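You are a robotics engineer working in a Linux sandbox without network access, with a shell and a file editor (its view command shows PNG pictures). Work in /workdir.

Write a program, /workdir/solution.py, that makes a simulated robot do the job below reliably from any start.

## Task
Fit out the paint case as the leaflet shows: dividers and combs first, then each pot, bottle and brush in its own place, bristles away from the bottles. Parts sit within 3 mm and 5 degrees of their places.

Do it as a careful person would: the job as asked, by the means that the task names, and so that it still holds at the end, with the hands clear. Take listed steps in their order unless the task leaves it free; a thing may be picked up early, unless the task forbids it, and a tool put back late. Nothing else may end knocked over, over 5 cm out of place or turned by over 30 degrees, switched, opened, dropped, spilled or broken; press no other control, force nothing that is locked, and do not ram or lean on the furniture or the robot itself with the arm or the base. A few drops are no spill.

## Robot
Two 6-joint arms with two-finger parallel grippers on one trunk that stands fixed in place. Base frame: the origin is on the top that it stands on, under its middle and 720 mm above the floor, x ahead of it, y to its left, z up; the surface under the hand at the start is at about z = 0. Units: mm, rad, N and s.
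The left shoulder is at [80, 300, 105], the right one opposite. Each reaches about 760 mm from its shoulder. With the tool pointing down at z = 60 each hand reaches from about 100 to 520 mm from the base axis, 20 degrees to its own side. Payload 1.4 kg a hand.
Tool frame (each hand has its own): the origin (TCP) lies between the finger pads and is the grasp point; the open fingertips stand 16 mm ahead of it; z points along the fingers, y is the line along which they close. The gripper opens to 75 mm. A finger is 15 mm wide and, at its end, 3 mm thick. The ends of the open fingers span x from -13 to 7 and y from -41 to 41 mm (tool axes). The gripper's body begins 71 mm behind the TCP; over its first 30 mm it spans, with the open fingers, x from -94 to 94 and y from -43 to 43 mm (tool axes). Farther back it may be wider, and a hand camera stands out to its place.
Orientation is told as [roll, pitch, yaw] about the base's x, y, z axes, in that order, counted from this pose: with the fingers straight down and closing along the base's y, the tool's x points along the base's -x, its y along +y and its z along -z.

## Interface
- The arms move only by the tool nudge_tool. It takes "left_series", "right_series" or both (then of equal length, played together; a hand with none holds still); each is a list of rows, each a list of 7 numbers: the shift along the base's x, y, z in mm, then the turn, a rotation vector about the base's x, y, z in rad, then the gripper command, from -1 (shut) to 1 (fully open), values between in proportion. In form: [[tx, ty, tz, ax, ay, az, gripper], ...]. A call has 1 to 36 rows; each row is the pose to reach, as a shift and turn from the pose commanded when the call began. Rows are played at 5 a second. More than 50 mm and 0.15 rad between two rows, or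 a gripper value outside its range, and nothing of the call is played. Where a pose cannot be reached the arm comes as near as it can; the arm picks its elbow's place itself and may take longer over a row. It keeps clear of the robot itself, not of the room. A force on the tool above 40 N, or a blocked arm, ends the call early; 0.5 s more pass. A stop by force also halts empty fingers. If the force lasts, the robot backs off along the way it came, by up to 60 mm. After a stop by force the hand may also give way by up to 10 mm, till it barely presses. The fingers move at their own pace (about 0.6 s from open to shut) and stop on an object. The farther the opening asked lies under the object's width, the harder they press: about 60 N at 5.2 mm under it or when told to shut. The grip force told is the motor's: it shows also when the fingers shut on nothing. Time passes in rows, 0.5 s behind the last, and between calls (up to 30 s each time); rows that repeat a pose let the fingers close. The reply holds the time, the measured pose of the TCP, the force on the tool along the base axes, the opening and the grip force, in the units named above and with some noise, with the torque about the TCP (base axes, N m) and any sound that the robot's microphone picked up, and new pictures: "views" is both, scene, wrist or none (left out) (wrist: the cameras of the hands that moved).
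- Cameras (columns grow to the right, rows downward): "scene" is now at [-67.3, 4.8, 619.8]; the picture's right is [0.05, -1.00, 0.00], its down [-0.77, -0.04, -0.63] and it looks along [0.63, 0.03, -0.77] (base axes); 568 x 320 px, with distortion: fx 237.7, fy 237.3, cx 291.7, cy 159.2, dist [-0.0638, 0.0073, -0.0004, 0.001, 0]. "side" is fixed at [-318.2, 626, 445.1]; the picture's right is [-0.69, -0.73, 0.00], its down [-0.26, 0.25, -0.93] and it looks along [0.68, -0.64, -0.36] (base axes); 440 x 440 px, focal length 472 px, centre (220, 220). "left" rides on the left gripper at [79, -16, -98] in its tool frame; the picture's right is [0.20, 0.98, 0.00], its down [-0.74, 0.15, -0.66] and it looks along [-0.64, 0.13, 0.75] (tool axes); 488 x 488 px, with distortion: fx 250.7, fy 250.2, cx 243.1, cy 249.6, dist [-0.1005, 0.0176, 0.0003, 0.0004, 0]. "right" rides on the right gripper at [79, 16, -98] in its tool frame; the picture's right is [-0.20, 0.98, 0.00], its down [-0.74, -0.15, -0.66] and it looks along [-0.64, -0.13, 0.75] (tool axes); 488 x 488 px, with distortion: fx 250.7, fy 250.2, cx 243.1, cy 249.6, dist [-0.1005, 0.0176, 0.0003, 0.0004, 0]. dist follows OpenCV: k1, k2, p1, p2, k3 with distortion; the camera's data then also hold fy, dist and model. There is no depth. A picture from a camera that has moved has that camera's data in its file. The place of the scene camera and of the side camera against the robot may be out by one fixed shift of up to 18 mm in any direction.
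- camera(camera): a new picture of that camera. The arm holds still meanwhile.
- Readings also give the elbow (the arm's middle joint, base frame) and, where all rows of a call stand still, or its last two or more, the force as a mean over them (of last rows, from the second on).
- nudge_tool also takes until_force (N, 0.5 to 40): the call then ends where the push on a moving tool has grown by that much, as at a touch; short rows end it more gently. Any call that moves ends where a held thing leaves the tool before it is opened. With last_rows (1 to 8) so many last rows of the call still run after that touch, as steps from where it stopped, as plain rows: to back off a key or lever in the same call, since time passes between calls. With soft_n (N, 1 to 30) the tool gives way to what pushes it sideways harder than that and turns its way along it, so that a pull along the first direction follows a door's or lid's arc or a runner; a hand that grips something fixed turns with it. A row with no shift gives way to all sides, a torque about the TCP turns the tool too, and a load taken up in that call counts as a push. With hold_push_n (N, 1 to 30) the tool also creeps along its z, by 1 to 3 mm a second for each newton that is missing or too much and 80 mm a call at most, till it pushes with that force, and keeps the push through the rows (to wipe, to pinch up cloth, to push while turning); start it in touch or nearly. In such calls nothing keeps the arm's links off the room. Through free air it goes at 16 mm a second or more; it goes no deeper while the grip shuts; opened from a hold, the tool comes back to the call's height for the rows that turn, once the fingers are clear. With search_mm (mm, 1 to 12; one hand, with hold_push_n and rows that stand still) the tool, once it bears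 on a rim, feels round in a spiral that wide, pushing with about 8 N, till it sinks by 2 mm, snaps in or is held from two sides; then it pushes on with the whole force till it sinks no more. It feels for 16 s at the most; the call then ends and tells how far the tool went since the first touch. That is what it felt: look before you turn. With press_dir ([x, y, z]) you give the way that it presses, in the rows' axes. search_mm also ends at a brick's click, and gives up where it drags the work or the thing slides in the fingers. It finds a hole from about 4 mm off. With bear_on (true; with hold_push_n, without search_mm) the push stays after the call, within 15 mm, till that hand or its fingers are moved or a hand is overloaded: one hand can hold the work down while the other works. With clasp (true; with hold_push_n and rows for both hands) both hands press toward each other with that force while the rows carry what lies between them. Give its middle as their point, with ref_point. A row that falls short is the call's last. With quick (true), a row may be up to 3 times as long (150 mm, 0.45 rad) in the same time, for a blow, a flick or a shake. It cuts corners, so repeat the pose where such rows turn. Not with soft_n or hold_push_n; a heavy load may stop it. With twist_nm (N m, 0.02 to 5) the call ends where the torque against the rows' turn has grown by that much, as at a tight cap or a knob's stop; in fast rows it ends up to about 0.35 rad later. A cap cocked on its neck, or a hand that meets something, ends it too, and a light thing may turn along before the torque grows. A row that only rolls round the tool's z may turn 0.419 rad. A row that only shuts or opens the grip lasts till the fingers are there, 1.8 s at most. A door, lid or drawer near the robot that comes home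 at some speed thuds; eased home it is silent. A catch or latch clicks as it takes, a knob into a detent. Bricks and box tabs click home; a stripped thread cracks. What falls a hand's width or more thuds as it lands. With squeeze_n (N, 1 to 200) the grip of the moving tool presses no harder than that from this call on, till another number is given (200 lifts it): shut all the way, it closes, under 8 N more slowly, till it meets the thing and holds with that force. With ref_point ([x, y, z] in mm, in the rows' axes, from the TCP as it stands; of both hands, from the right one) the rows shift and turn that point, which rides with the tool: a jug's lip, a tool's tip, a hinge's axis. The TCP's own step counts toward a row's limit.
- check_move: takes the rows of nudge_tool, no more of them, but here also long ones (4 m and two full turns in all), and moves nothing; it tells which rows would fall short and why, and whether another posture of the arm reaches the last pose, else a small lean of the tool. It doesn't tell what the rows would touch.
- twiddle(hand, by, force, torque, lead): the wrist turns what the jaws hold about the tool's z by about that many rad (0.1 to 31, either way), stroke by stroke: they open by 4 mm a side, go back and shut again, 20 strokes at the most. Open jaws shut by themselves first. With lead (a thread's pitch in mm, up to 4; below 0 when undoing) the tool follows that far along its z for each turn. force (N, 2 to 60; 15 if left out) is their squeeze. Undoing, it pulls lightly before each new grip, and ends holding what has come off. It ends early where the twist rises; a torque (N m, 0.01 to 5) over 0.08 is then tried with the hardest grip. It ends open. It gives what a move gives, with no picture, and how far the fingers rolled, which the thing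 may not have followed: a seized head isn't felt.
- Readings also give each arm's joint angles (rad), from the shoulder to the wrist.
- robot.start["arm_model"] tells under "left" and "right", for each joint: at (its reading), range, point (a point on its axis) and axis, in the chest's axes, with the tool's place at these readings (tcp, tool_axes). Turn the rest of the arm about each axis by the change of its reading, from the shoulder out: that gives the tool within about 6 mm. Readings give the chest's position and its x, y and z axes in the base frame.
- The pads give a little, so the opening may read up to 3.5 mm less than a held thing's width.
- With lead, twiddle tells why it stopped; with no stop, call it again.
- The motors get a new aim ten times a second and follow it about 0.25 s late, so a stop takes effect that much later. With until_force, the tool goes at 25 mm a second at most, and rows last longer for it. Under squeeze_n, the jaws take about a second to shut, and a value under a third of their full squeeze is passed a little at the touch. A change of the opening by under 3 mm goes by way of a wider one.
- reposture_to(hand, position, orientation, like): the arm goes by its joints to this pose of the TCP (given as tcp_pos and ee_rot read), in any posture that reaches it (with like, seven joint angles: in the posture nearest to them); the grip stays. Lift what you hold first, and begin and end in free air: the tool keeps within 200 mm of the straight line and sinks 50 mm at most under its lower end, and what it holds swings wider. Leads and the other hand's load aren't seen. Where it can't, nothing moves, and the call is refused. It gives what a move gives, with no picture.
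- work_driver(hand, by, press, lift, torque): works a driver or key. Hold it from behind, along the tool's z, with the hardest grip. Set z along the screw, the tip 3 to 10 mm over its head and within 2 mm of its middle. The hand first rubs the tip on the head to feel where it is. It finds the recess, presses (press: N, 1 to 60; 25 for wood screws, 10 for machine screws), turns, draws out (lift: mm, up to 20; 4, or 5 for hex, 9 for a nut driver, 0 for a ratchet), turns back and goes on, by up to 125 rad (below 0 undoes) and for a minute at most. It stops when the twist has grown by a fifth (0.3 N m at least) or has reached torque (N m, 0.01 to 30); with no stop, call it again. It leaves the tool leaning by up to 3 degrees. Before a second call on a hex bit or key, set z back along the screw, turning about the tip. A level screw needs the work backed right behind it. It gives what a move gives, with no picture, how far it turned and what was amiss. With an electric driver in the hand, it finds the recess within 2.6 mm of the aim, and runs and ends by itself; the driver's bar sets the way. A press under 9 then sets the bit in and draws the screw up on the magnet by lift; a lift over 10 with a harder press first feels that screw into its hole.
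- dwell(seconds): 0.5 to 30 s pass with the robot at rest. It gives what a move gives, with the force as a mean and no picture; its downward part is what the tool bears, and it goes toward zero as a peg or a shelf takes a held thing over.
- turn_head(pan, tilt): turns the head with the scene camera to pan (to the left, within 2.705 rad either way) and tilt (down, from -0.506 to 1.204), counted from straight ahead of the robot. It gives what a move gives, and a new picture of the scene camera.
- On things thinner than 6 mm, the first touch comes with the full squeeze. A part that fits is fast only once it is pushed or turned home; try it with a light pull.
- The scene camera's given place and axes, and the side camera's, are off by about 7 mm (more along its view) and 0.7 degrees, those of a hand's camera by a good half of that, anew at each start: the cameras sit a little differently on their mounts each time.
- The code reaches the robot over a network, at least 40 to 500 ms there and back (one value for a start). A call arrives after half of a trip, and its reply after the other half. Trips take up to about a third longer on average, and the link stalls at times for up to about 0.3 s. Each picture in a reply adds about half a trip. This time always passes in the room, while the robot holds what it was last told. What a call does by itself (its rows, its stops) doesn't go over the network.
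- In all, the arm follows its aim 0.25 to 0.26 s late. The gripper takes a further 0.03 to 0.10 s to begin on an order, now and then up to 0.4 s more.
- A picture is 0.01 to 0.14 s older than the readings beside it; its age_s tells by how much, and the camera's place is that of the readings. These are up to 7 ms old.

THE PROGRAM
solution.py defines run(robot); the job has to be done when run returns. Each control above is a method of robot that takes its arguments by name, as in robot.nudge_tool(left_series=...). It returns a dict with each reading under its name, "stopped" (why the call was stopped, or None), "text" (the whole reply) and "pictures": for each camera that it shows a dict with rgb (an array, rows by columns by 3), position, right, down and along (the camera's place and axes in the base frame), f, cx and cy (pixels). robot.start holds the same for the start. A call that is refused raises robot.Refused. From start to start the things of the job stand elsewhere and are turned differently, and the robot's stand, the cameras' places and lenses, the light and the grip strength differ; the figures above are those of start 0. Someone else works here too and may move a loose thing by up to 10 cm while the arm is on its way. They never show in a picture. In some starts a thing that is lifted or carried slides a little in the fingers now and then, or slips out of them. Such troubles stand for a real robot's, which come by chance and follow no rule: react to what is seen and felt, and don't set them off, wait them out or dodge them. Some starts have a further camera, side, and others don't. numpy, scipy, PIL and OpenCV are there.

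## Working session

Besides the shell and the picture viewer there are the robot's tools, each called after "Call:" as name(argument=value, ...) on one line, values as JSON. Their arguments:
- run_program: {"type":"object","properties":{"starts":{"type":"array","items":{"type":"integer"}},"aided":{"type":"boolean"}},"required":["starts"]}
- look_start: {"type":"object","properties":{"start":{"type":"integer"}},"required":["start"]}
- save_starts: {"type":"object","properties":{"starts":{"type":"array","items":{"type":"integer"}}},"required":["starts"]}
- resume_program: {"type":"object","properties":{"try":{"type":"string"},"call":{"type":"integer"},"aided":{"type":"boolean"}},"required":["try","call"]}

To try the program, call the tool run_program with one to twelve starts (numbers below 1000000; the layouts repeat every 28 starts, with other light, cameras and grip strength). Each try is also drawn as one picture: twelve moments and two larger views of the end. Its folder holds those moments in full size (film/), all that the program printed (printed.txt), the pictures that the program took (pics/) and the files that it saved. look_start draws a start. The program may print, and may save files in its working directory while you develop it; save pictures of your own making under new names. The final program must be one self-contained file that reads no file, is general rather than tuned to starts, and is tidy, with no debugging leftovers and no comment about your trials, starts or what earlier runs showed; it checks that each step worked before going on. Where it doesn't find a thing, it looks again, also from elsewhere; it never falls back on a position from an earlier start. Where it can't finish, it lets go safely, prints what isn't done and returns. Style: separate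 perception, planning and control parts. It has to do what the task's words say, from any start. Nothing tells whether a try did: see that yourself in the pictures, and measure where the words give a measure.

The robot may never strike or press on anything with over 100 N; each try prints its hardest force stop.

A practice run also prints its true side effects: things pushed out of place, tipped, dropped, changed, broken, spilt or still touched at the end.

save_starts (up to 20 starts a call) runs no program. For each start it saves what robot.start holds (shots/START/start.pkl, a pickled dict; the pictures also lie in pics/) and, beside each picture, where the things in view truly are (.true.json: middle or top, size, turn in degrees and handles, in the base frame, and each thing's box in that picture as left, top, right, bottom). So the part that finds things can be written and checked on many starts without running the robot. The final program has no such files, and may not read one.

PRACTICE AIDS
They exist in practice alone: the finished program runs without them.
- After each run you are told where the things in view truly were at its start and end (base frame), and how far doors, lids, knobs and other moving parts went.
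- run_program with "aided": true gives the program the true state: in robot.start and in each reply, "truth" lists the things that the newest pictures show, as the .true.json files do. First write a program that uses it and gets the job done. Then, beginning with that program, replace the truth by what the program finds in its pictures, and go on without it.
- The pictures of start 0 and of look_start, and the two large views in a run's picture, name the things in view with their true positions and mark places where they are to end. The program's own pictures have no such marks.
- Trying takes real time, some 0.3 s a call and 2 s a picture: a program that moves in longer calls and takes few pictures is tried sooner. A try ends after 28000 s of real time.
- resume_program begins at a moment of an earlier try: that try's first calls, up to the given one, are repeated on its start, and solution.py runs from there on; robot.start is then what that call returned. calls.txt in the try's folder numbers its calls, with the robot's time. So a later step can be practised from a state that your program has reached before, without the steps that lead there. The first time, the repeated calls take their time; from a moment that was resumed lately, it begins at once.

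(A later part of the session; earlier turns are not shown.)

```bash
cd /workdir && ls src dev && cmp solution.py final_a.py && wc -l src/* && grep -n "convincing" -r src | head -20
```

```text
dev:
armobs.pkl
ba_case.py
ba_parts.py
bh.py
body.pkl
body1.py
body2.py
body3.py
body4.py
body5.py
brushfit.py
brushviews.py
build.sh
cal_arm.py
cal_arm2.py
cal_case.py
cal_finger.py
cal_finger2.py
checks.pkl
decomp.py
drops.py
e1.py
e10.py
e2.py
e3.py
e4.py
e5.py
e6.py
e7.py
e8.py
e9.py
ed.py
ends.py
ends43.txt
evalin.py
events.py
exp_base.py
exp_dither.py
fallen.py
finger.pkl
finger2.pkl
ghost.py
harness.py
heldroute.py
hooks.py
inhand.py
kin.py
last.py
leaf.npy
leaf.py
lib.py
lodged.py
lodged2.py
loose.py
map.py
meas.py
mkstate.py
mont.py
multi.py
off.py
ov.py
passing.py
placed.py
plans.py
poses0.pkl
poses1.pkl
potfit.py
probe.pkl
right.py
seg.sh
show.py
sight.pkl
slide.py
slide2.py
slide3.py
slide4.py
slide5.py
stat.py
stiff.py
sub.py
t.py
t2.py
t3.py
t4.py
t5.py
t6.py
t7.py
t8.py
tr.py
track.py
truth.py
unused.py
vis.py
way.py
zoom.py

src:
10_geometry.py
20_shapes.py
30_models.py
40_view.py
45_locate.py
50_calibration.py
55_world.py
60_planning.py
70_control.py
80_job.py
90_run.py
   190 src/10_geometry.py
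   166 src/20_shapes.py
   199 src/30_models.py
   222 src/40_view.py
   374 src/45_locate.py
    69 src/50_calibration.py
   198 src/55_world.py
   546 src/60_planning.py
   192 src/70_control.py
   610 src/80_job.py
    10 src/90_run.py
  2776 total
src/80_job.py:171:        if convincing(sighting) and not thing.sure and not world.possible(thing, sighting.pose):
src/80_job.py:173:        if widely or not convincing(sighting) and not thing.tumbled:
src/80_job.py:175:        if convincing(sighting):
src/80_job.py:177:        return convincing(sighting)
src/80_job.py:190:            if convincing(sighting) and sighting.edges > least:
src/55_world.py:12:def convincing(sighting):
```

```bash
cd /workdir && grep -n "LEANS\|LOOK_BACK\|def plan_transfer\|def " src/6* src/7* | head -120
```

```text
src/60_planning.py:21:    def __init__(self, world, arm, opening, load=None, seat=None, without=(), other=(PARKED, FULL_OPENING)):
src/60_planning.py:41:    def at(self, q):
src/60_planning.py:58:    def along(self, postures):
src/60_planning.py:65:    def from_body(self, q):
src/60_planning.py:74:def steps_between(a, b, hand, shift, turn):
src/60_planning.py:83:def stopovers(arm, start, goal):
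src/60_planning.py:97:def shortest_way(postures, clear):
src/60_planning.py:112:def plan_route(room, goal):
src/60_planning.py:122:    def gaps(q):
src/60_planning.py:125:    def clear(q, extra, slack):
src/60_planning.py:130:    def leg(a, b):
src/60_planning.py:147:LEANS = (0.15, 0.0, 0.3, 0.45, 0.6, 0.75, 0.9, -0.2, -0.4)
src/60_planning.py:148:LOOK_BACK = 60.0
src/60_planning.py:160:def cheapest(*transfers):
src/60_planning.py:164:def strain(q):
src/60_planning.py:176:def backed_off(tool, distance):
src/60_planning.py:180:def in_field(camera, points):
src/60_planning.py:185:def viewpoints(world, arm, points, count, distance):
src/60_planning.py:209:def grips_of(part):
src/60_planning.py:211:    return [(cost + 2 * (lean - LEANS[0]) ** 2, hand_pose(point, yaw, lean))
src/60_planning.py:212:            for point, cost in part.grips.items() for yaw in (0, np.pi)[:2 - part.round] for lean in LEANS]
src/60_planning.py:215:def righting_grips(part):
src/60_planning.py:224:def grips_along(part, attitude, shares):
src/60_planning.py:228:    for share, yaw, lean in itertools.product(shares, (0, np.pi), LEANS):
src/60_planning.py:234:def meeting_poses(giver, grip, onward):
src/60_planning.py:243:def narrowness(clear):
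src/60_planning.py:247:def best_stance(room, courses, grip, wanted=None):
src/60_planning.py:256:            postures = [arm.calibration.joints(tool) for tool in (backed_off(tools[0], LOOK_BACK), *tools)]
src/60_planning.py:279:def fittest(ways, stance, count=6):
src/60_planning.py:288:    def __init__(self, world, arms, part, pose=None, gap=None):
src/60_planning.py:297:    def entry(self, arm, place):
src/60_planning.py:302:    def either_arm(self, grips):
src/60_planning.py:305:    def room(self, arm, grip):
src/60_planning.py:308:    def standing(self, arm, grip, pose=None):
src/60_planning.py:313:    def fitting(self, arm, grip):
src/60_planning.py:316:    def direct(self):
src/60_planning.py:326:    def above_table(self, ways):
src/60_planning.py:328:        def clear(arm, grip):
src/60_planning.py:334:    def relay(self, ways, takers, attitude=SAME):
src/60_planning.py:340:        def rough(spot, cost, arm, grip, _):
src/60_planning.py:357:    def righting(self, takers):
src/60_planning.py:366:    def meeting(self, giver, grip, onward):
src/60_planning.py:370:        def postures(pose):
src/60_planning.py:372:                    for arm, own in ((giver, grip), (taker, onward)) for back in (0, LOOK_BACK)]
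src/60_planning.py:386:    def passing(self):
src/60_planning.py:400:    def shifting(self, attitude):
src/60_planning.py:407:    def best(self):
src/60_planning.py:421:def unrolled(part):
src/60_planning.py:429:def plan_transfer(world, arms, part):
src/60_planning.py:444:def plan_setting_down(world, part):
src/60_planning.py:459:def free_spots(world, part, attitude, count=150):
src/60_planning.py:474:def turned(thing, poses):
src/60_planning.py:487:def side_of(arm, pose):
src/60_planning.py:491:def over(part, place):
src/60_planning.py:495:def way_in(part, place, side):
src/60_planning.py:507:    def about_corner(motion):
src/60_planning.py:510:    def at(height, x=0.0, y=0.0, tip_x=0.0, tip_y=0.0, yaw=0.0):
src/60_planning.py:514:    def step(*poses, mark=corner, slack=3.0, shifts=()):
src/60_planning.py:517:    def either_way(*motions):
src/70_control.py:19:def camera_pose(picture):
src/70_control.py:36:    def __init__(self, robot, hand):
src/70_control.py:44:    def read(self, reply):
src/70_control.py:52:    def pose(self):
src/70_control.py:55:    def solids(self, q, opening):
src/70_control.py:58:    def reaches(self, tool, margin):
src/70_control.py:61:    def joints(self, tool):
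src/70_control.py:67:    def series(self, aims):
src/70_control.py:76:    def play(self, aims):
src/70_control.py:91:    def relax(self):
src/70_control.py:100:    def admits(self, start, end):
src/70_control.py:107:    def swing(self, aim):
src/70_control.py:112:    def travel(self, route):
src/70_control.py:124:    def line(self, tools, pace):
src/70_control.py:136:    def glide(self, *tools, pace=10.0, shake=False):
src/70_control.py:143:    def settle(self, *tools, within=(2, 2, 4), tries=3):
src/70_control.py:154:    def work(self, *tools, pace=4.0, strength=0.7):
src/70_control.py:161:    def lower(self, tool, most=8):
src/70_control.py:168:    def above(self, height):
src/70_control.py:174:    def back_off(self, distance):
src/70_control.py:181:    def open_to(self, opening):
src/70_control.py:185:    def picture(self):
src/70_control.py:190:    def look(self):
```

```bash
cd /workdir && sed -n 1,492p src/60_planning.py
```

```text
# =============================================================================
# Planning: room to move
# =============================================================================

AMPLE = 40.0
LINK_RADIUS, UPPER_ARM_RADIUS = 42.0, 35.0
FINGER_BULK = {side: shape.cloud(6) for side, shape in FINGERS.items()}
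PALM_BULK = PALM.cloud(18)
TUCKED = np.array([0, 0.05, 1.55, 1.4, np.pi / 2, 0])
PARKED = np.array([-2.2, 0.5, 1.15, 1.4, np.pi / 2, 0])


class Room:
    """Tells how far an arm, with its load, keeps from everything else.

    The other arm is parked, unless its posture and opening are given.
    """

    def __init__(self, world, arm, opening, load=None, seat=None, without=(), other=(PARKED, FULL_OPENING)):
        self.arm = arm
        solids = [*world.solids([load, *without]), *world.bounds, (SHOULDER[arm.hand], SAME),
                  (SHOULDER_ROOM[arm.other.hand], SAME), *arm.other.solids(*other)]
        self.solids = [(shape, inverse(pose)) for shape, pose in solids]
        self.balls = np.array([(*apply(pose, shape.middle), shape.radius) for shape, pose in solids])
        camera = CAMERA_MOUNT[arm.hand][:3, 3]
        bracket = np.linspace(camera + (3, 0, -3), (0, 0, -110), 4)
        plain = [points + side * opening / 2 * Y for side, points in FINGER_BULK.items()] + [PALM_BULK]
        self.sway = 0.0  # how far a long load's end may swing if it turns in the fingers
        if load:
            plain.append(apply(seat, load.bulk))
            self.sway = 0.16 * max(0.0, norm(plain[-1]).max() - 60)
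        self.points = np.vstack([bracket, *plain])
        self.radii = np.r_[[20.0] * len(bracket), np.zeros(len(self.points) - len(bracket))]
        # A few hubs stand for the points around them, to rule most of them out quickly.
        self.hubs = np.unique(np.floor(self.points / 45), axis=0, return_index=True)[1]
        spans, self.hub_of = cKDTree(self.points[self.hubs]).query(self.points)
        self.spans = spans + self.radii

    def at(self, q):
        joints = chain(q, self.arm.hand)[1]
        links = np.vstack([np.linspace(joints[2], joints[3], 5), joints[4]])
        points = apply(self.arm.calibration.tool(q), self.points)
        hubs = np.vstack([points[self.hubs], links])
        above = np.minimum(points[:, 2], from_line(points, *joints[1:3]) - UPPER_ARM_RADIUS)
        least = min(AMPLE + self.sway, (above - self.radii).min(), links[:, 2].min() - LINK_RADIUS)
        gaps = norm(self.balls[:, None, :3] - hubs).min(1) - self.balls[:, 3] - self.spans.max()
        for shape, back in itertools.compress(self.solids, gaps < least):
            distances = shape.distance(apply(back, hubs))
            if shape is not SHOULDER[self.arm.hand]:
                least = min(least, distances[-len(links):].min() - LINK_RADIUS)
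            near = distances[self.hub_of] - self.spans < least
            if near.any():
                least = min(least, (shape.distance(apply(back, points[near])) - self.radii[near]).min())
        return least

    def along(self, postures):
        """The least room along postures, as far as the first that has none."""
        least = AMPLE
        for q in postures:
            least = min(least, self.at(q)) if least > 0 else least
        return least

    def from_body(self, q):
        """How far the hand keeps from the trunk, the shoulders and its own upper arm; and how far from the plinths."""
        tool, joints = chain(q, self.arm.hand)
        points = apply(tool, self.points)
        gaps = [shape.distance(points) for shape in (TRUNK, *SHOULDER.values())]
        gaps.append(from_line(points, *joints[1:3]) - UPPER_ARM_RADIUS)
        return (np.min(gaps, 0) - self.radii).min(), (PLINTHS.distance(points) - self.radii).min()


def steps_between(a, b, hand, shift, turn):
    """Postures from a (left out) to b, no farther apart at the tool than shift and turn."""
    poses = [forward(q, hand) for q in np.linspace(a, b, 7)]
    motions = np.array([difference(*pair) for pair in zip(poses, poses[1:])])
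    turning = max(6 * norm(motions[:, 3:]).max(), np.abs(b - a).max())
    count = int(max(6 * norm(motions[:, :3]).max() / shift, turning / turn)) + 1
    return list(np.linspace(a, b, count + 1)[1:])


def stopovers(arm, start, goal):
    """Growing sets of postures by way of which an arm may get from one posture to another."""
    shoulder, ends = np.eye(6)[1], (start, goal)
    tucks = [np.r_[q[0], TUCKED[1:]] for q in ends]
    postures = [q - lift * shoulder for q in (*ends, *tucks) for lift in (0.12, 0.25, 0.4)]
    yield postures
    postures += [arm.calibration.joints(raised(arm.calibration.tool(q), up)) for q in ends for up in (40, 90, 150)]
    for _ in range(3):
        for share in RANDOM.uniform(-0.3, 1.3, 25).clip(0, 1):
            near = start + share * (goal - start) + RANDOM.normal(size=6) * (0.25, 0.2, 0.3, 0.25, 0.15, 0.5)
            postures.append(near - 0.2 * shoulder)
        yield [q for q in postures if joint_margin(q) > 0.1]


def shortest_way(postures, clear):
    """The shortest chain of postures from the first to the second whose legs are all clear, or None."""
    lengths = norm((postures[:, None] - postures) * (2, 2, 2, 1, 1, 0.7)) + 0.05
    while True:
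        way, onward = [0], dijkstra(lengths, indices=1, return_predecessors=True)[1]
        while way[-1] > 1 or way == [0]:
            way.append(onward[way[-1]])
        if way[-1] < 0:
            return None
        blocked = next(((a, b) for a, b in zip(way, way[1:]) if not clear(*map(tuple, postures[sorted((a, b))]))), None)
        if blocked is None:
            return postures[way]
        lengths[blocked] = lengths[blocked[::-1]] = np.inf


def plan_route(room, goal):
    """Postures that lead from where the arm is to the goal by a clear way, or else None.

    Near its ends the way may be as narrow as they are. Where there is no other, a narrower way will do.
    """
    arm, ends = room.arm, (room.arm.q, goal)
    at_ends = np.array([room.at(q) for q in ends])
    end_points = np.array([forward(q, arm.hand)[:3, 3] for q in ends])

    @functools.cache
    def gaps(q):
        return room.at(np.array(q)), norm(end_points - forward(np.array(q), arm.hand)[:3, 3])

    def clear(q, extra, slack):
        gap, from_ends = gaps(q)
        return gap + slack >= min(25 + extra, (at_ends + (0.15 + extra / 70) * from_ends).min() - 2)

    @functools.cache
    def leg(a, b):
        steps = steps_between(np.array(a), np.array(b), arm.hand, 20, 0.08)
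        return [tuple(q) for q in (*steps[::-4], *steps)]

    sets = [np.array([*ends, *others]) for others in stopovers(arm, *ends)]
    for size, *needs in ((0, room.sway, 0), (1, room.sway, 0), (2, room.sway / 2, 0), (2, 0, 0), (2, 0, 6), (3, 0, 12)):
        postures = sets[size][[clear(tuple(q), *needs) for q in sets[size]]]
        way = shortest_way(postures, lambda a, b: all(clear(q, *needs) for q in leg(a, b)))
        if way is not None:
            return list(way[1:])
    return None


# =============================================================================
# Planning: viewpoints, grips and stances
# =============================================================================

LEANS = (0.15, 0.0, 0.3, 0.45, 0.6, 0.75, 0.9, -0.2, -0.4)
LOOK_BACK = 60.0
HOVER = 30.0
LIFT = 25.0
RELAY_COST = 3.0
HANDS_APART = 12.0
LEAST_GAP = 8.0
# A part goes from source to target: its place, a spot on the way (relay), or a pose in the air where the other hand
# takes it in the grip onward.
Transfer = collections.namedtuple("Transfer", "cost arm grip source target relay onward", defaults=[None])
NO_TRANSFER = Transfer(np.inf, None, None, None, None, False)


def cheapest(*transfers):
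    return min(transfers, key=lambda transfer: transfer.cost)


def strain(q):
    """How awkward a posture is; infinite where it is out of reach."""
    margin = joint_margin(q)
    if margin < 0.06:
        return np.inf
    spare = (UPPER_ARM + FOREARM) * (1 - np.cos((q[2] - ELBOW_BEND) / 2))  # how much farther the arm could stretch
    if spare < 6:
        return np.inf
    return (10 * max(0.0, 0.3 - margin) ** 2 + (max(0.0, 40 - spare) / 25) ** 2
            + 0.1 * abs(q[5]) + 0.2 * abs(q[4] - np.pi / 2) + 2 * max(0.0, q[0] - 1.2))


def backed_off(tool, distance):
    return tool @ frame(-distance * Z)


def in_field(camera, points):
    local = apply(inverse(camera), points)
    return (np.abs(local[:, :2]) < 0.9 * local[:, 2:]).all(1)


def viewpoints(world, arm, points, count, distance):
    """Differing postures, well clear of everything, in which the hand's camera sees the points from about so far."""
    room, mount = Room(world, arm, FULL_OPENING), arm.calibration.mount
    base, middle = arm.base * (1, 1, 0), points.mean(0)
    azimuth, span = np.arctan2(*(middle - base)[1::-1]), norm(middle - base)
    gripper, found = gripper_shape(FULL_OPENING), []
    for _ in range(900):
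        radius = np.clip(span + RANDOM.uniform(-170, 30), 230, 520)
        position = base + radius * circle(1, azimuth + RANDOM.normal() * 0.2)[0] + RANDOM.uniform(125, 230) * Z
        tool = hand_pose(position, np.arctan2(*(middle - position)[1::-1]) + RANDOM.normal() * 0.5,
                         RANDOM.uniform(-0.1, 0.7), RANDOM.normal() * 0.2)
        q = arm.calibration.joints(tool)
        if joint_margin(q) > 0.12:
            seen = in_field(tool @ mount, points) & ~gripper.hides(mount[:3, 3], apply(inverse(tool), points), 3.0)
            found.append((seen.mean() * min(1.0, distance / norm(points - (tool @ mount)[:3, 3]).mean()), q))
    chosen = []
    while found and len(chosen) < count:
        merits = [merit * min([0.7] + [norm(q - other) for other in chosen]) for merit, q in found]
        q = found.pop(int(np.argmax(merits)))[1]
        if room.at(q) > 30:
            chosen.append(q)
    return chosen


def grips_of(part):
    """The ways to grip a part: their costs, and the tool's pose in the part's frame."""
    return [(cost + 2 * (lean - LEANS[0]) ** 2, hand_pose(point, yaw, lean))
            for point, cost in part.grips.items() for yaw in (0, np.pi)[:2 - part.round] for lean in LEANS]


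def righting_grips(part):
    """Ways to grip a fallen pot or bottle: from any side, or by its two ends."""
    grips = [(0.02 * abs(z - 36), backed_off(hand_pose((0, 0, z), 0, lean), 7))
             for z in (16, 26, 36, 44) for lean in np.linspace(-2.4, 2.4, 33)]
    lying = frame(part.shape.middle) @ inverse(LYING)
    ends = [(0.5, lying @ backed_off(hand_pose(0 * Z, yaw, 0), 9)) for yaw in (np.pi / 2, -np.pi / 2)]
    return grips + ends if part.shape.size[2] + part.gap < FULL_OPENING else grips


def grips_along(part, attitude, shares):
    """Ways to grip a flat part that rests in an attitude, at some shares of the way from its middle to its ends."""
    half, reach = abs(attitude[2, :3] @ part.shape.size) / 2, min(part.shape.size[0] / 2 - 6, 67.5)
    grips, resting = [], frame(part.shape.middle) @ inverse(attitude)
    for share, yaw, lean in itertools.product(shares, (0, np.pi), LEANS):
        tips = (share * reach, 0, max(0.7 - half + 7 * abs(np.sin(lean)), half - 11))
        grips.append((2 * lean ** 2, resting @ backed_off(hand_pose(tips, yaw, lean), 15.5)))
    return grips


def meeting_poses(giver, grip, onward):
    """Poses in the air in which two hands can hold a part, each from its own side."""
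    side = np.sign(giver.base[1])
    u, _, v = np.linalg.svd(np.outer((0, -side, -1), grip[:3, 2]) + np.outer((0, side, -1), onward[:3, 2]))
    turn = u @ np.diag([1, 1, np.linalg.det(u @ v)]) @ v
    return [frame(position, rot(RANDOM.normal(size=3) * 0.4) @ turn) @ frame(-onward[:3, 3])
            for position in RANDOM.uniform((200, -90, 150), (400, 90, 260), (80, 3))]


def narrowness(clear):
    return 0.04 * max(0.0, 8 - clear) ** 2 if clear >= 0.2 else np.inf


def best_stance(room, courses, grip, wanted=None):
    """The cost and the first pose of the best of a part's courses. It is gripped or let go at that pose.

    At the course's last pose, the hand's camera should see the points that are wanted.
    """
    arm, rated = room.arm, []
    for course in courses:
        tools = [pose @ grip for pose in course]
        if tools[0][2, 2] < -0.3 and strain(arm.calibration.joints(tools[0])) < np.inf:
            postures = [arm.calibration.joints(tool) for tool in (backed_off(tools[0], LOOK_BACK), *tools)]
            cost = max(map(strain, postures))
            if cost < np.inf:
                for snag in arm.snags:
                    cost += max(0.0, 1.5 - 3 * norm(postures[:2] - snag).min())
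                    cost += 0.7 * (norm(difference(arm.calibration.tool(snag), tools[0])[:3]) < 90)
                if wanted is not None:
                    cost += 4 * max(0.0, 0.5 - in_field(tools[-1] @ arm.calibration.mount, wanted).mean())
                rated.append((cost, course[0], postures))
    best = (np.inf, None)
    for cost, pose, postures in sorted(rated, key=lambda row: row[0]):
        if cost >= best[0]:
            break
        cost += narrowness(room.along([postures[1], postures[0], *postures[2:], *np.linspace(*postures[:2], 5)[2:4]]))
        if cost < best[0]:
            from_body, from_plinths = np.min([room.from_body(q) for q in postures[:2]], 0)
            cost += 0.03 * max(0.0, 54 - from_body) + 0.04 * np.clip(22 - from_plinths, 0, 12) ** 2
            doubtful = from_body < 90 and (arm.snags or arm.other.snags)
            if cost < best[0] and (not doubtful or arm.admits(*postures[:2])):
                best = cost, pose
    return best


def fittest(ways, stance, count=6):
    """The few best of the ways (cost, arm, grip) to take a stance, each with the stance's cost and pose."""
    rated = [(cost + own, arm, grip, pose) for cost, arm, grip in ways for own, pose in [stance(arm, grip)]]
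    return sorted((way for way in rated if way[0] < np.inf), key=lambda way: way[0])[:count]


class MovePlanner:
    """Chooses the arm, the grip and the stances that bring a part to its place, or to a spot on the way."""

    def __init__(self, world, arms, part, pose=None, gap=None):
        """The part may be taken to have another pose, and the fingers to open by another gap, than is usual."""
        self.world, self.arms, self.part, case = world, arms, part, world.case.pose
        self.pose, self.gap = part.pose if pose is None else pose, gap or part.gap
        self.rooms = functools.cache(lambda arm, span: Room(world, arm, span + self.gap, without=[part]))
        self.ways = sorted(self.either_arm(grips_of(part)), key=lambda way: way[0])
        self.entries = {arm: [self.entry(arm, place) for place in turned(part, [part.place])] for arm in arms}
        self.landmarks = apply(case, CASE.edge_points[::20])

    def entry(self, arm, place):
        """The part's poses in its place, at the mouth, and over it."""
        part, case = self.part, self.world.case.pose
        return case @ [place, way_in(part, place, side_of(arm, case @ place))[0].poses[0], over(part, place)]

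    def either_arm(self, grips):
        return [(cost, arm, grip) for arm in self.arms for cost, grip in grips]

    def room(self, arm, grip):
        return self.rooms(arm, self.part.span(grip))

    def standing(self, arm, grip, pose=None):
        """The best stance at the part, where it is or in another pose."""
        poses = turned(self.part, [self.pose if pose is None else pose])
        return best_stance(self.room(arm, grip), [(own, raised(own, LIFT)) for own in poses], grip)

    def fitting(self, arm, grip):
        return best_stance(self.room(arm, grip), self.entries[arm], grip, self.landmarks)

    def direct(self):
        best = NO_TRANSFER
        for cost, arm, grip in self.ways:
            taking, source = self.standing(arm, grip) if cost < best.cost else (np.inf, None)
            if cost + taking < best.cost:
                leaving, target = self.fitting(arm, grip)
                if cost + taking + leaving < best.cost:
                    best = Transfer(cost + taking + leaving, arm, grip, source, target, False)
        return best

    def above_table(self, ways):
        """Those of the ways that suit the part as it stands on the table."""
        def clear(arm, grip):
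            room = self.room(arm, grip)
            return (apply(grip, room.points)[:, 2] - room.radii).min() + self.part.rest

        return [(cost, arm, grip) for cost, arm, grip in ways if clear(arm, grip) > 0.3 + 5 * self.part.round]

    def relay(self, ways, takers, attitude=SAME):
        """A transfer in one of the ways to a free spot, where the part rests in an attitude for the takers to grip."""
        part, givers = self.part, fittest(ways, self.standing)
        if not givers or not takers:
            return NO_TRANSFER

        def rough(spot, cost, arm, grip, _):
            tools = [raised(spot @ turn @ grip, 50) for turn in part.symmetries[::1 + part.turns // 8]]
            return cost + min([np.inf] + [strain(arm.calibration.joints(tool)) for tool in tools if tool[2, 2] < -0.55])

        spots = sorted(free_spots(self.world, part, attitude),
                       key=lambda spot: sum(min(rough(spot, *way) for way in group) for group in (givers, takers)))
        best = NO_TRANSFER
        for count, spot in enumerate(spots[:30]):
            if count >= 6 and best.arm:
                break
            onward = min(cost + self.standing(arm, grip, spot)[0] for cost, arm, grip, _ in takers)
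            for cost, arm, grip, source in givers:
                leaving, target = self.standing(arm, grip, spot) if cost + onward < best.cost else (np.inf, None)
                if cost + leaving + onward < best.cost:
                    best = Transfer(cost + leaving + onward, arm, grip, source, target, True)
        return best

    def righting(self, takers):
        """A transfer that stands a fallen part up, or else lays it where that can be done."""
        ways = self.either_arm(righting_grips(self.part))
        upright = self.above_table(ways)
        standing_up = self.relay(upright, takers)
        slanted = [(*way, None) for way in upright if way[0] < 0.01 and way[2][2, 2] > -0.75]
        laying = NO_TRANSFER if standing_up.cost < RELAY_COST + 2 else self.relay(ways, slanted, LYING)
        return laying if laying.cost + 2 * RELAY_COST < standing_up.cost else standing_up

    def meeting(self, giver, grip, onward):
        """The cost and the pose of the best meeting in the air, at which the other hand takes the part."""
        part, taker, span = self.part, giver.other, self.part.span(grip)

        def postures(pose):
            return [arm.calibration.joints(backed_off(pose @ own, back))
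                    for arm, own in ((giver, grip), (taker, onward)) for back in (0, LOOK_BACK)]

        rated = sorted(((sum(map(strain, postures(pose))) / 2, pose) for pose in meeting_poses(giver, grip, onward)),
                       key=lambda row: row[0])
        for cost, pose in itertools.takewhile(lambda row: row[0] < np.inf, rated[:4]):
            giving, _, *taking = postures(pose)
            room = Room(self.world, giver, span, part, inverse(grip), other=(taking[1], part.width))
            if room.at(giving) > HANDS_APART:
                room = Room(self.world, taker, part.width + part.gap, without=[part], other=(giving, span))
                clear = room.along(taking)
                if clear > HANDS_APART:
                    return cost + 0.05 * (AMPLE - clear), pose
        return np.inf, None

    def passing(self):
        """A transfer that lifts a fallen flat part near an end, and hands it to the other arm the right way up."""
        ways = [way for attitude in ROLLED[1:] for way in self.either_arm(grips_along(self.part, attitude, (-1, 1)))]
        givers, best = fittest(ways, self.standing, 10), NO_TRANSFER
        takers = [(cost + min(self.fitting(arm, grip)[0], RELAY_COST + 2), arm, grip) for cost, arm, grip in self.ways
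                  if any(arm is giver[1].other for giver in givers)]
        pairs = sorted(itertools.product(givers, takers), key=lambda pair: pair[0][0] + pair[1][0])
        for (cost, giver, grip, source), (own, taker, onward) in pairs:
            if taker is not giver and cost + own + 1.5 < best.cost and norm((grip - onward)[:3, 3]) > 30:
                meeting, pose = self.meeting(giver, grip, onward)
                if cost + own + meeting < best.cost:
                    best = Transfer(cost + own + meeting, giver, grip, source, pose, True, onward)
        return best

    def shifting(self, attitude):
        """A transfer that takes a cramped flat part wherever it can be gripped, and sets it down in the open."""
        ways = self.either_arm(grips_along(self.part, attitude, np.linspace(-1.3, 1.3, 9) if self.part.kind == "long"
                                           else np.linspace(-1, 1, 5)))
        takers = [(*way, None) for way in self.either_arm(grips_along(self.part, attitude, (-1, 1))) if way[0] < 0.05]
        return self.relay(ways, takers, attitude)

    def best(self):
        part, direct = self.part, self.direct()
        if direct.cost < RELAY_COST + 1:
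            return direct
        ways, fallen = self.above_table(self.ways), not part.holder and part.fallen(part.pose)
        takers = fittest(ways, self.fitting)
        relay = self.righting(takers) if part.round and part.fallen(part.pose) else self.relay(ways, takers)
        if part.flat and fallen and relay.cost > RELAY_COST:
            relay = cheapest(relay, self.passing())
        if part.flat and part.tumbled and cheapest(relay, direct) is NO_TRANSFER:
            relay = cheapest(*map(self.shifting, ROLLED))
        return relay if relay.cost + RELAY_COST < direct.cost else direct


def unrolled(part):
    """The pose of a flat part that leans, if it rested squarely on its face or its edge, as low as it is."""
    pose, quarter = part.pose, np.pi / 2
    roll = np.arctan2(pose[2, 1], pose[2, 2])
    even = pose @ twist(np.r_[0, 0, 0, (np.round(roll / quarter) * quarter - roll) * X], part.shape.middle)
    return raised(even, apply(pose, part.bulk)[:, 2].min() - apply(even, part.bulk)[:, 2].min())


def plan_transfer(world, arms, part):
    """The best transfer of a part, and the opening for it.

    Where there is none, the fingers open less, or they pinch a leaning part as if it didn't lean.
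    """
    options = [(part.pose, part.gap), (part.pose, LEAST_GAP)]
    if part.flat and part.tumbled:
        options += [(unrolled(part), gap) for gap in (24, part.gap, LEAST_GAP)]
    for pose, gap in options:
        transfer = MovePlanner(world, arms, part, pose, gap).best()
        if transfer.arm:
            return transfer, part.span(transfer.grip) + gap
    return NO_TRANSFER, None


def plan_setting_down(world, part):
    """A free spot on the table, near the hand, where the held part can be stood or else laid; or None."""
    planner, stances = MovePlanner(world, [part.holder], part), []
    for attitude in part.attitudes:
        for spot in sorted(free_spots(world, part, attitude), key=lambda spot: norm(difference(part.pose, spot)[:2])):
            lowest = apply(spot @ part.grip, planner.room(part.holder, part.grip).points)[:, 2].min()
            spot = raised(spot, np.clip(2 - lowest, 0, 9))  # the fingertips may reach below a thin part
            stances.append(planner.standing(part.holder, part.grip, spot))
            if sum(cost < np.inf for cost, _ in stances) == 15:
                break
        if any(cost < np.inf for cost, _ in stances):
            return min(stances, key=lambda stance: stance[0])[1]
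    return None


def free_spots(world, part, attitude, count=150):
    """Poses on the table in which the part would rest clear of all else: well clear, where there is room for that."""
    solids = [(shape, inverse(pose)) for shape, pose in [*world.solids([part]), *world.bounds]]
    right, left = np.clip((-420, 560), *about(world.case.pose[1, 3], 2 * (WORKPLACE - 130)))
    spots = []
    for margin in (35, 15):
        for x, y, yaw in RANDOM.uniform((120, right, -np.pi), (500, left, np.pi), (10 * count * (len(spots) < 10), 3)):
            pose = part.resting(attitude, x, y, yaw)
            bulk = apply(pose, part.bulk[::max(1, len(part.bulk) // 40)])
            if len(spots) < count and right < bulk[:, 1].min() and bulk[:, 1].max() < left:
                if all(shape.distance(apply(back, bulk)).min() > margin for shape, back in solids):
                    spots.append(pose)
    return spots


def turned(thing, poses):
    return [pose @ symmetry for pose in poses for symmetry in thing.symmetries]


# =============================================================================
# Planning: the way into a place
# =============================================================================

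# A step leads a part through poses in the case. It has worked once the part's point at mark is no more than
# slack too high. Until then it is begun anew, moved aside by each of the shifts.
Step = collections.namedtuple("Step", "poses mark slack shifts")


def side_of(arm, pose):
    return 1 if arm.base[1] > pose[1, 3] else -1


def over(part, place):
    return raised(place, part.mouth - place[2, 3] + HOVER)
```

```bash
cd /workdir && cat src/80_job.py | sed -n 1,420p
```

```text
# =============================================================================
# The job
# =============================================================================

ATTEMPTS = 7
GOOD, TOLERABLE = 1.5, 2.2  # mm from the place; a degree of tilt counts as 0.7 mm


def nearest(poses, pose):
    return min(poses, key=lambda other: norm(difference(other, pose) * (1, 1, 1, 100, 100, 100)))


def parked(arm):
    return norm(arm.q - PARKED) < 0.2


def misfit(error):
    return max(norm(error[:3]), 0.7 * np.degrees(norm(error[3:])))


class Job:
    def __init__(self, robot):
        self.robot, self.world = robot, World()
        self.arms = [Arm(robot, hand) for hand in HANDS]
        self.arms[0].other, self.arms[1].other = self.arms[::-1]

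    # ---- getting about

    def load_of(self, arm):
        return next(iter(self.world.contents(arm)), None)

    def move(self, arm, q, alone=True):
        """Takes an arm to a posture by a clear way. As a rule it is out over the table alone."""
        other, load = arm.other, self.load_of(arm)
        if alone:
            self.park(other)
        room = Room(self.world, arm, arm.opening, load, load and load.seat, other=(other.q, other.width))
        route = plan_route(room, q)
        if route is None:
            raise Trouble(f"there is no clear way for the {arm.hand} arm")
        arm.travel(route)

    def park(self, arm):
        if parked(arm):
            return
        if self.world.case.known:
            self.move(arm, PARKED, alone=False)
        else:
            arm.travel([np.r_[q, TUCKED[1:]] for q in (arm.q[0], -1.6)] + [PARKED])

    def withdraw(self, arm):
        """Takes a hand, with what it still holds, up and out of the work."""
        load = self.load_of(arm)
        if load and arm.width < load.span(load.grip) - 3.6:
            self.note_drop(load)
        elif load:
            height = RIM + 15 - apply(load.pose, load.bulk)[:, 2].min()
            if height > 0:
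                arm.work(arm.above(height), pace=6)
        if not self.load_of(arm) and (arm.pose[2, 3] < 110 or not (parked(arm) or parked(arm.other))):
            arm.open_to(max(arm.opening, 20))
            arm.back_off(LOOK_BACK)

    def note_drop(self, part):
        """A part that has left the fingers is likeliest in its place, where it came from, or under the hand."""
        print(f"The {part.name} slipped out of the fingers.")
        below, part.tumbled = levelled(part.pose, part.rest), True
        for holder, seat in ((self.world.case, part.place), part.origin, (None, below)):
            part.holder, part.seat, part.sure = holder, seat, False
            if norm(difference(part.pose, below)[:2]) < 25:
                break

    # ---- getting to know the table and the arms

    def survey(self):
        """Looks for the missing things with the head's camera, with the arms out of its sight."""
        for arm in self.arms:
            self.park(arm)
        for pan, tilt in ((0, 1.0), (0.5, 0.95), (-0.5, 0.95)):
            if self.world.missing():
                picture = self.robot.turn_head(pan=pan, tilt=tilt)["pictures"]["scene"]
                view = View(picture, camera_pose(picture))
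                robot = [solid for arm in self.arms for solid in arm.solids(arm.q, arm.width)]
                self.world.survey(view.covered([(TRUNK, SAME), *robot]))

    def views_of(self, points, count, distance=220):
        """Views of some points from well above, from the free hand that is best placed."""
        arms = [arm for arm in self.arms if not self.load_of(arm)]
        arm = min(arms, key=lambda arm: abs(norm(points.mean(0) - arm.base) - 300) + 20 * min(1, -arm.q[0]))
        for q in viewpoints(self.world, arm, points, count, distance):
            arm.opening = FULL_OPENING
            self.move(arm, q)
            yield arm.look()

    def sweep(self, thing, first=(300, 0)):
        """Looks for a thing with the hands' cameras, patch by patch, outward from a point."""
        world = self.world
        right, left = world.area[1]
        for patch in sorted(grid((150, 400), np.arange(right + 120, left, 190)), key=lambda patch: norm(patch - first)):
            points = grid(*(np.linspace(*span, 4) for span in square(patch, 200)), [10])
            if thing.tumbled:
                world.make_out(list(self.views_of(points, 3)), thing, square(patch, 400))
            else:
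                sighting = best_of([world.seek(world.amid(view, thing), thing, world.area)
                                    for view in self.views_of(points, 1)])
                if striking(sighting):
                    world.stand_up(thing, sighting.pose)
            if thing.known:
                note("swept", thing.name, thing.pose[:3, 3])
                return

    def calibrate(self, arm, doubt):
        world, case = self.world, self.world.case
        for _ in range(3):
            shots, sightings = [], []
            for q in viewpoints(world, arm, apply(case.pose, CASE.edge_points[::20]), 6, 230):
                self.move(arm, q)
                shots.append((arm.picture(), arm.q))
            arm.calibration.mount = mount = fit_mount([picture for picture, _ in shots], FULL_OPENING, arm.hand)
            for picture, q in shots:
                tool = arm.calibration.tool(q)
                view = View(picture, tool @ mount, [(gripper_shape(FULL_OPENING), tool)])
                sighting = locate(view, CASE, case.pose, (20, 20, 15, 0.05, 0.05, 0.05))
                if sighting.edges > 0.7:
                    sightings.append((q, inverse(view.pose) @ sighting.pose))
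            while len(sightings) >= 4:
                pose, misfits = arm.calibration.learn(sightings, case.pose, doubt)
                note("calibrated", arm.hand, len(sightings), misfits, arm.calibration.offsets * 57, difference(case.pose, pose)[[0, 1, 5]])
                if misfits.max() < 5:
                    world.correct(pose)
                    case.sure = True
                    return
                del sightings[misfits.argmax()]
            self.park(arm)
            arm.calibration, doubt = Calibration(arm.hand), (15, 15, 0.02)
            case.seat = None
            self.survey()
            if not case.known:
                break
        raise Trouble(f"the {arm.hand} hand's camera doesn't find the case")

    def prepare(self):
        """Finds the case, learns the arms' errors on it, and sees all other things from close by."""
        world = self.world
        for search in (self.survey, self.survey, lambda: self.sweep(world.case)):
            if not world.case.known:
                search()
        if not world.case.known:
            raise Trouble("the case is nowhere to be seen")
        if not world.leaflet.known:  # even so, the arms keep out of the room behind the case
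            world.leaflet.put(planar(*world.case.pose[:2, 3]) @ planar(115, -30))
        first, second = self.arms if world.case.pose[1, 3] > 0 else self.arms[::-1]
        self.calibrate(second, (15, 15, 0.02))
        self.calibrate(first, (2, 2, 0.005))
        checkpoint("calibrated")
        others = [thing for thing in world.standing() if thing not in (world.case, world.leaflet)]
        self.check_on(sorted(others, key=lambda thing: norm(thing.pose[:3, 3] - first.base) if thing.known else np.inf))

    # ---- looking

    def sight(self, view, thing, widely=False):
        """Finds a thing that rests on the table, with what it holds, in a view from a hand."""
        world, view = self.world, self.world.amid(view, thing)
        sighting = slid(view, thing, locate(view, world.assembly(thing), *at_rest(thing, thing.pose)))
        if thing.kind == "pot" and sighting.pose is not None:
            flipped = sighting.pose @ twist(np.r_[0, 0, 0, np.pi * X], thing.shape.middle)
            other_way = locate(view, thing.shape, flipped, IN_PLACE)
            sighting = other_way if other_way.score > sighting.score + 0.2 else sighting
        if convincing(sighting) and not thing.sure and not world.possible(thing, sighting.pose):
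            sighting = NOTHING
        if widely or not convincing(sighting) and not thing.tumbled:
            sighting = best_of([sighting, world.seek(view, thing, square(thing.pose[:2, 3], 300))])
        if convincing(sighting):
            thing.put(nearest(turned(thing, [sighting.pose]), thing.pose))
        return convincing(sighting)

    def locate_held(self, view, part, pose, doubt):
        """The sighting of a part in its holder."""
        view = view.behind([(self.world.assembly(part.holder, part), part.holder.pose)])
        return slid(view, part, locate(view, part.shape, pose, doubt))

    def sight_held_by(self, view, part):
        """Finds a part in its holder, whose pose the view has just shown."""
        in_case = part.holder is self.world.case
        least = 0.75 if part.flat and not in_case else 0  # an empty slot in a rack looks much like a divider
        for doubt in (IN_PLACE if in_case else IN_SLOT, NEAR_PLACE)[:2 - part.tumbled]:
            sighting = self.locate_held(view, part, part.pose, doubt)
            if convincing(sighting) and sighting.edges > least:
                part.put(sighting.pose, part.holder)
                return True
        return False

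    def sight_in_hand(self, view, part):
        """Finds the part between the fingers, where it may have slid. The colours behind it would mislead."""
        axes = [0, 2, 1, 3, 5, 4] if part.by_edges(part.grip) else range(6)
        loosely, tightly = np.take(IN_HAND, axes), np.take(AS_GRIPPED, axes)
        sighting = locate(view, part.shape, part.pose, loosely, tint=0)
        if sighting.pose is not None and misfit(difference(part.pose, sighting.pose)) > 2.8:
            again = [locate(view, part.shape, pose, doubt, tint=0)
                     for pose, doubt in ((part.pose, tightly), (part.pose, loosely), (sighting.pose, loosely))]
            sighting = max([sighting, *again], key=lambda sighting: sighting.edges)
        if sighting.edges > 0.6:
            part.put(sighting.pose, part.holder)
        return sighting.edges > 0.6

    def make_out(self, views, part, spot):
        """Finds a part that may lie any way up near a spot. If it is cut off in a view, new ones are taken."""
        if not self.world.make_out(views, part, square(spot, 400)):
            return False
        bulk = apply(part.pose, part.bulk)
        if not all(view.contains(view.project(bulk)).all() for view in views):
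            self.world.make_out(list(self.views_of(bulk, 3)), part, square(bulk.mean(0), 400))
        return True

    def look_over(self, thing):
        """Looks from well above for a thing near where it should be."""
        world, views = self.world, []
        corners = np.vstack(world.assembly(thing).corner_sets)
        around = apply(thing.pose, corners[thinned(len(corners), 40)])
        for view in self.views_of(around + 80 * thing.tumbled * circle(len(around)), 3):
            views.append(view)
            held = thing.holder and self.sight(view, thing.holder) and self.sight_held_by(view, thing)
            if held or not (thing.holder or thing.tumbled) and self.sight(view, thing, widely=True):
                if thing is world.brush_rack:
                    world.sort_brushes(view)
                thing.sure = True
                return True
        if thing.kind:
            before, thing.tumbled = thing.tumbled, True
            thing.sure = self.make_out(views, thing, thing.pose[:2, 3])
            thing.tumbled = thing.sure or before
            note("made out", thing.name, thing.sure, apply(thing.pose, thing.shape.middle), thing.pose[:3, 2])
        return thing.sure

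    def find(self, thing):
        """Makes sure of a thing: looks for it near where it should be, and then all over the table."""
        before, thing.sure = (thing.holder, thing.seat), False
        if thing.known and self.look_over(thing):
            return
        first = thing.pose[:2, 3] if thing.known else (300, 0)
        for search in (self.survey, self.survey, lambda: self.sweep(thing, first)):
            self.world.forget(thing)
            search()
            if thing.known and self.look_over(thing):
                return
        thing.holder, thing.seat = before
        thing.tumbled = bool(thing.kind)
        self.world.decoys.clear()
        raise Impasse(f"the {thing.name} is nowhere to be seen")

    def check_on(self, things):
        """Makes sure of things that aren't needed yet."""
        for thing in things:
            try:
                self.find(thing)
            except Trouble as trouble:
                print(f"For now, {trouble}.")

    def question_holder(self, part):
        """A divider that can't be had from its slot, though that hasn't moved, has been taken out of it."""
        world, holder, before = self.world, part.holder, part.pose
        if holder in (world.stand, world.rack):
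            self.check_on([holder])
            if norm(difference(before, part.pose)[:3]) < 30:
                part.put(part.pose)
                part.sure, part.tumbled, holder.sure = False, True, bool(world.contents(holder))

    # ---- picking up and setting down

    def face(self, part):
        """Brings a hand before the part and sees it from there. Gives the plan for its move."""
        world = self.world
        for _ in range(8):
            for thing in (part.holder, part):
                if thing and not thing.sure:
                    self.find(thing)
                    self.check_on(world.touched_by(thing) if thing.tumbled else [])
            for arm in self.arms:
                if arm.snags or arm.other.snags:  # the robot will be asked about stances: no arm may be in their way
                    self.park(arm)
            base, before = part.holder or part, part.pose
            plan, opening = plan_transfer(world, self.arms, part)
            note("plan", part.name, plan.arm and plan.arm.hand, plan.cost, plan.relay, opening, plan.arm and difference(SAME, plan.grip @ frame(rotation=POINTING_DOWN)))
            if plan.arm is None:
                base.sure = part.sure = False
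                raise Impasse(f"the {part.name} is out of reach")
            arm = plan.arm
            arm.opening = opening
            self.move(arm, arm.joints(backed_off(plan.source @ plan.grip, LOOK_BACK)))
            view = arm.look()
            if not self.sight(view, base) and not base.tumbled:
                base.sure = False
            elif part.holder and not self.sight_held_by(view, part):
                part.sure = False
            else:
                source = nearest(turned(part, [part.pose]), before) @ inverse(before) @ plan.source
                if norm(difference(source, plan.source) * (1, 1, 1, 50, 50, 50)) < 14:
                    if arm.admits(arm.q, arm.joints(source @ plan.grip)):
                        return plan._replace(source=source)
                    note("not admitted", arm.q)
                    arm.snags.append(arm.q)
        raise Missing(f"the {part.name} can't be made out")

    def take(self, arm, part, pose, grip):
        """Shuts the fingers on a part that has this pose. They draw it to their middle."""
        opening, span = arm.opening, part.span(grip)
        note("at grip", difference(pose @ grip, arm.pose) * DEG)
        arm.open_to(0)
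        note("width", arm.width, difference(pose @ grip, arm.pose) * DEG)
        if not -3.6 < arm.width - span < 2:
            arm.open_to(min(opening + max(0, arm.width - span), FULL_OPENING))
            part.sure = not part.tumbled
            raise Missing(f"the {part.name} wasn't gripped")
        seat = inverse(arm.pose) @ pose
        part.holder, part.grip, part.tumbled = arm, grip, False
        part.seat = frame(seat[:3, 3] - (apply(seat, grip[:3, 3]) @ Y) * Y, grip[:3, :3].T)

    def pick(self, part):
        plan = self.face(part)
        arm, tool = plan.arm, plan.source @ plan.grip
        tips = apply(tool, np.vstack(gripper_shape(arm.opening).corner_sets))
        above_foot = tips[:, 2].min() - apply(part.pose, part.bulk)[:, 2].min()
        if above_foot < 7 and not part.holder:
            arm.settle(backed_off(tool, 45), raised(tool, 7))
            arm.lower(tool, most=8 if above_foot < 2.5 else 2)
        else:
            arm.settle(backed_off(tool, 45), tool)
        part.origin = part.holder, part.seat
        self.take(arm, part, plan.source, plan.grip)
        if not plan.relay:
            part.place = nearest(turned(part, [part.place]), inverse(self.world.case.pose) @ plan.target)
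        arm.glide(arm.above(LIFT))
        return plan

    def hand_over(self, part, pose, grip):
        """Holds a part out in a pose, and has the other hand take it."""
        giver, taker, opening = part.holder, part.holder.other, part.span(part.grip) + part.gap
        self.move(giver, giver.joints(pose @ inverse(part.seat)))
        self.sight_in_hand(giver.look(), part)
        taker.opening = part.width + part.gap
        for aside in (0, 30, -30):
            self.move(taker, taker.joints(part.pose @ grip @ frame((0, aside, -LOOK_BACK))), alone=False)
            view = taker.look().behind(giver.solids(giver.q, giver.width))
            sighting = locate(view, part.shape, part.pose, IN_OTHER_HAND, tint=0)
            note("other hand", sighting.edges, sighting.score)
            if sighting.edges > 0.65:
                break
        else:
            raise Trouble(f"the {taker.hand} hand's camera doesn't find the {part.name}")
        tool = sighting.pose @ grip
        taker.settle(backed_off(tool, 45), tool)
        self.take(taker, part, sighting.pose, grip)
        giver.open_to(opening)
        giver.back_off(LOOK_BACK)
        self.reconsider(part)

    def let_go(self, part, pose, holder):
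        arm = part.holder
        arm.open_to(part.span(part.grip) + 0.75 * part.gap)
        part.put(pose, holder)
        arm.back_off(LOOK_BACK)

    def set_down(self, part, pose):
        """Brings a held part to rest on the table."""
        if pose is None:
            raise Trouble(f"there is no room to set the {part.name} down")
        arm = part.holder
        self.move(arm, arm.joints(raised(pose @ inverse(part.seat), LIFT)))
        self.sight_in_hand(arm.look(), part)
        tool = pose @ inverse(part.seat)
        arm.settle(raised(tool, 8), within=(4, 4, 4))
        arm.lower(tool, most=17)
        self.let_go(part, frame((*part.pose[:2, 3], pose[2, 3]), pose[:3, :3]), None)

    # ---- fitting

    def holding(self, part, pose):
        """The tool's pose that gives the held part a pose in the case."""
        return self.world.case.pose @ pose @ inverse(part.seat)

    def line_up(self, part):
        """Holds the part over its place, and sees both in one picture."""
        arm, case, height = part.holder, self.world.case, 0
        for _ in range(4):
            hover = raised(over(part, part.place), height)
            expected = self.holding(part, hover)
            self.move(arm, arm.joints(expected))
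            view = arm.look()
            in_hand, case.sure = self.sight_in_hand(view, part), self.sight(view, case)
            if not (in_hand and case.sure):
                height = 30 - height
            elif norm(difference(expected, self.holding(part, hover))[:3]) < 10:
                return
        raise Trouble(f"the {part.name} can't be lined up with its place")

    def follow(self, part):
        """Sees whether a long part has turned in the fingers, as it does without force where an end is blocked."""
        view, seat = part.holder.look().behind([(CASE, self.world.case.pose)]), part.seat
        if self.sight_in_hand(view, part) and norm(rotvec(part.seat @ inverse(seat))) < 0.02:
            part.seat = seat

    def insert(self, part):
        arm, case = part.holder, self.world.case
        first, *steps = way_in(part, part.place, side_of(arm, case.pose @ part.place))
        start, aside = first.poses[0], planar(*part.trim)
        at_mouth = self.holding(part, aside @ start)
        arm.settle(raised(at_mouth, 10), at_mouth, within=(1.3, 1.3, 3), tries=4)
        note("  over", apply(inverse(case.pose) @ part.pose, first.mark) - apply(start, first.mark))
        for step in steps:
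            goal = step.poses[-1]
            for shift in (SAME, *step.shifts):
                poses = step.poses if shift is SAME else (start, *step.poses)
                arm.work(*(self.holding(part, shift @ aside @ pose) for pose in poses))
                if part.kind == "long":
                    self.follow(part)
                miss = apply(inverse(case.pose) @ part.pose, step.mark) - apply(goal, step.mark)
                note("  step", [s is step for s in steps].index(True), miss, "slack", step.slack, difference(case.pose @ goal, part.pose)[3:] * 57)
                if miss[2] < step.slack:
```

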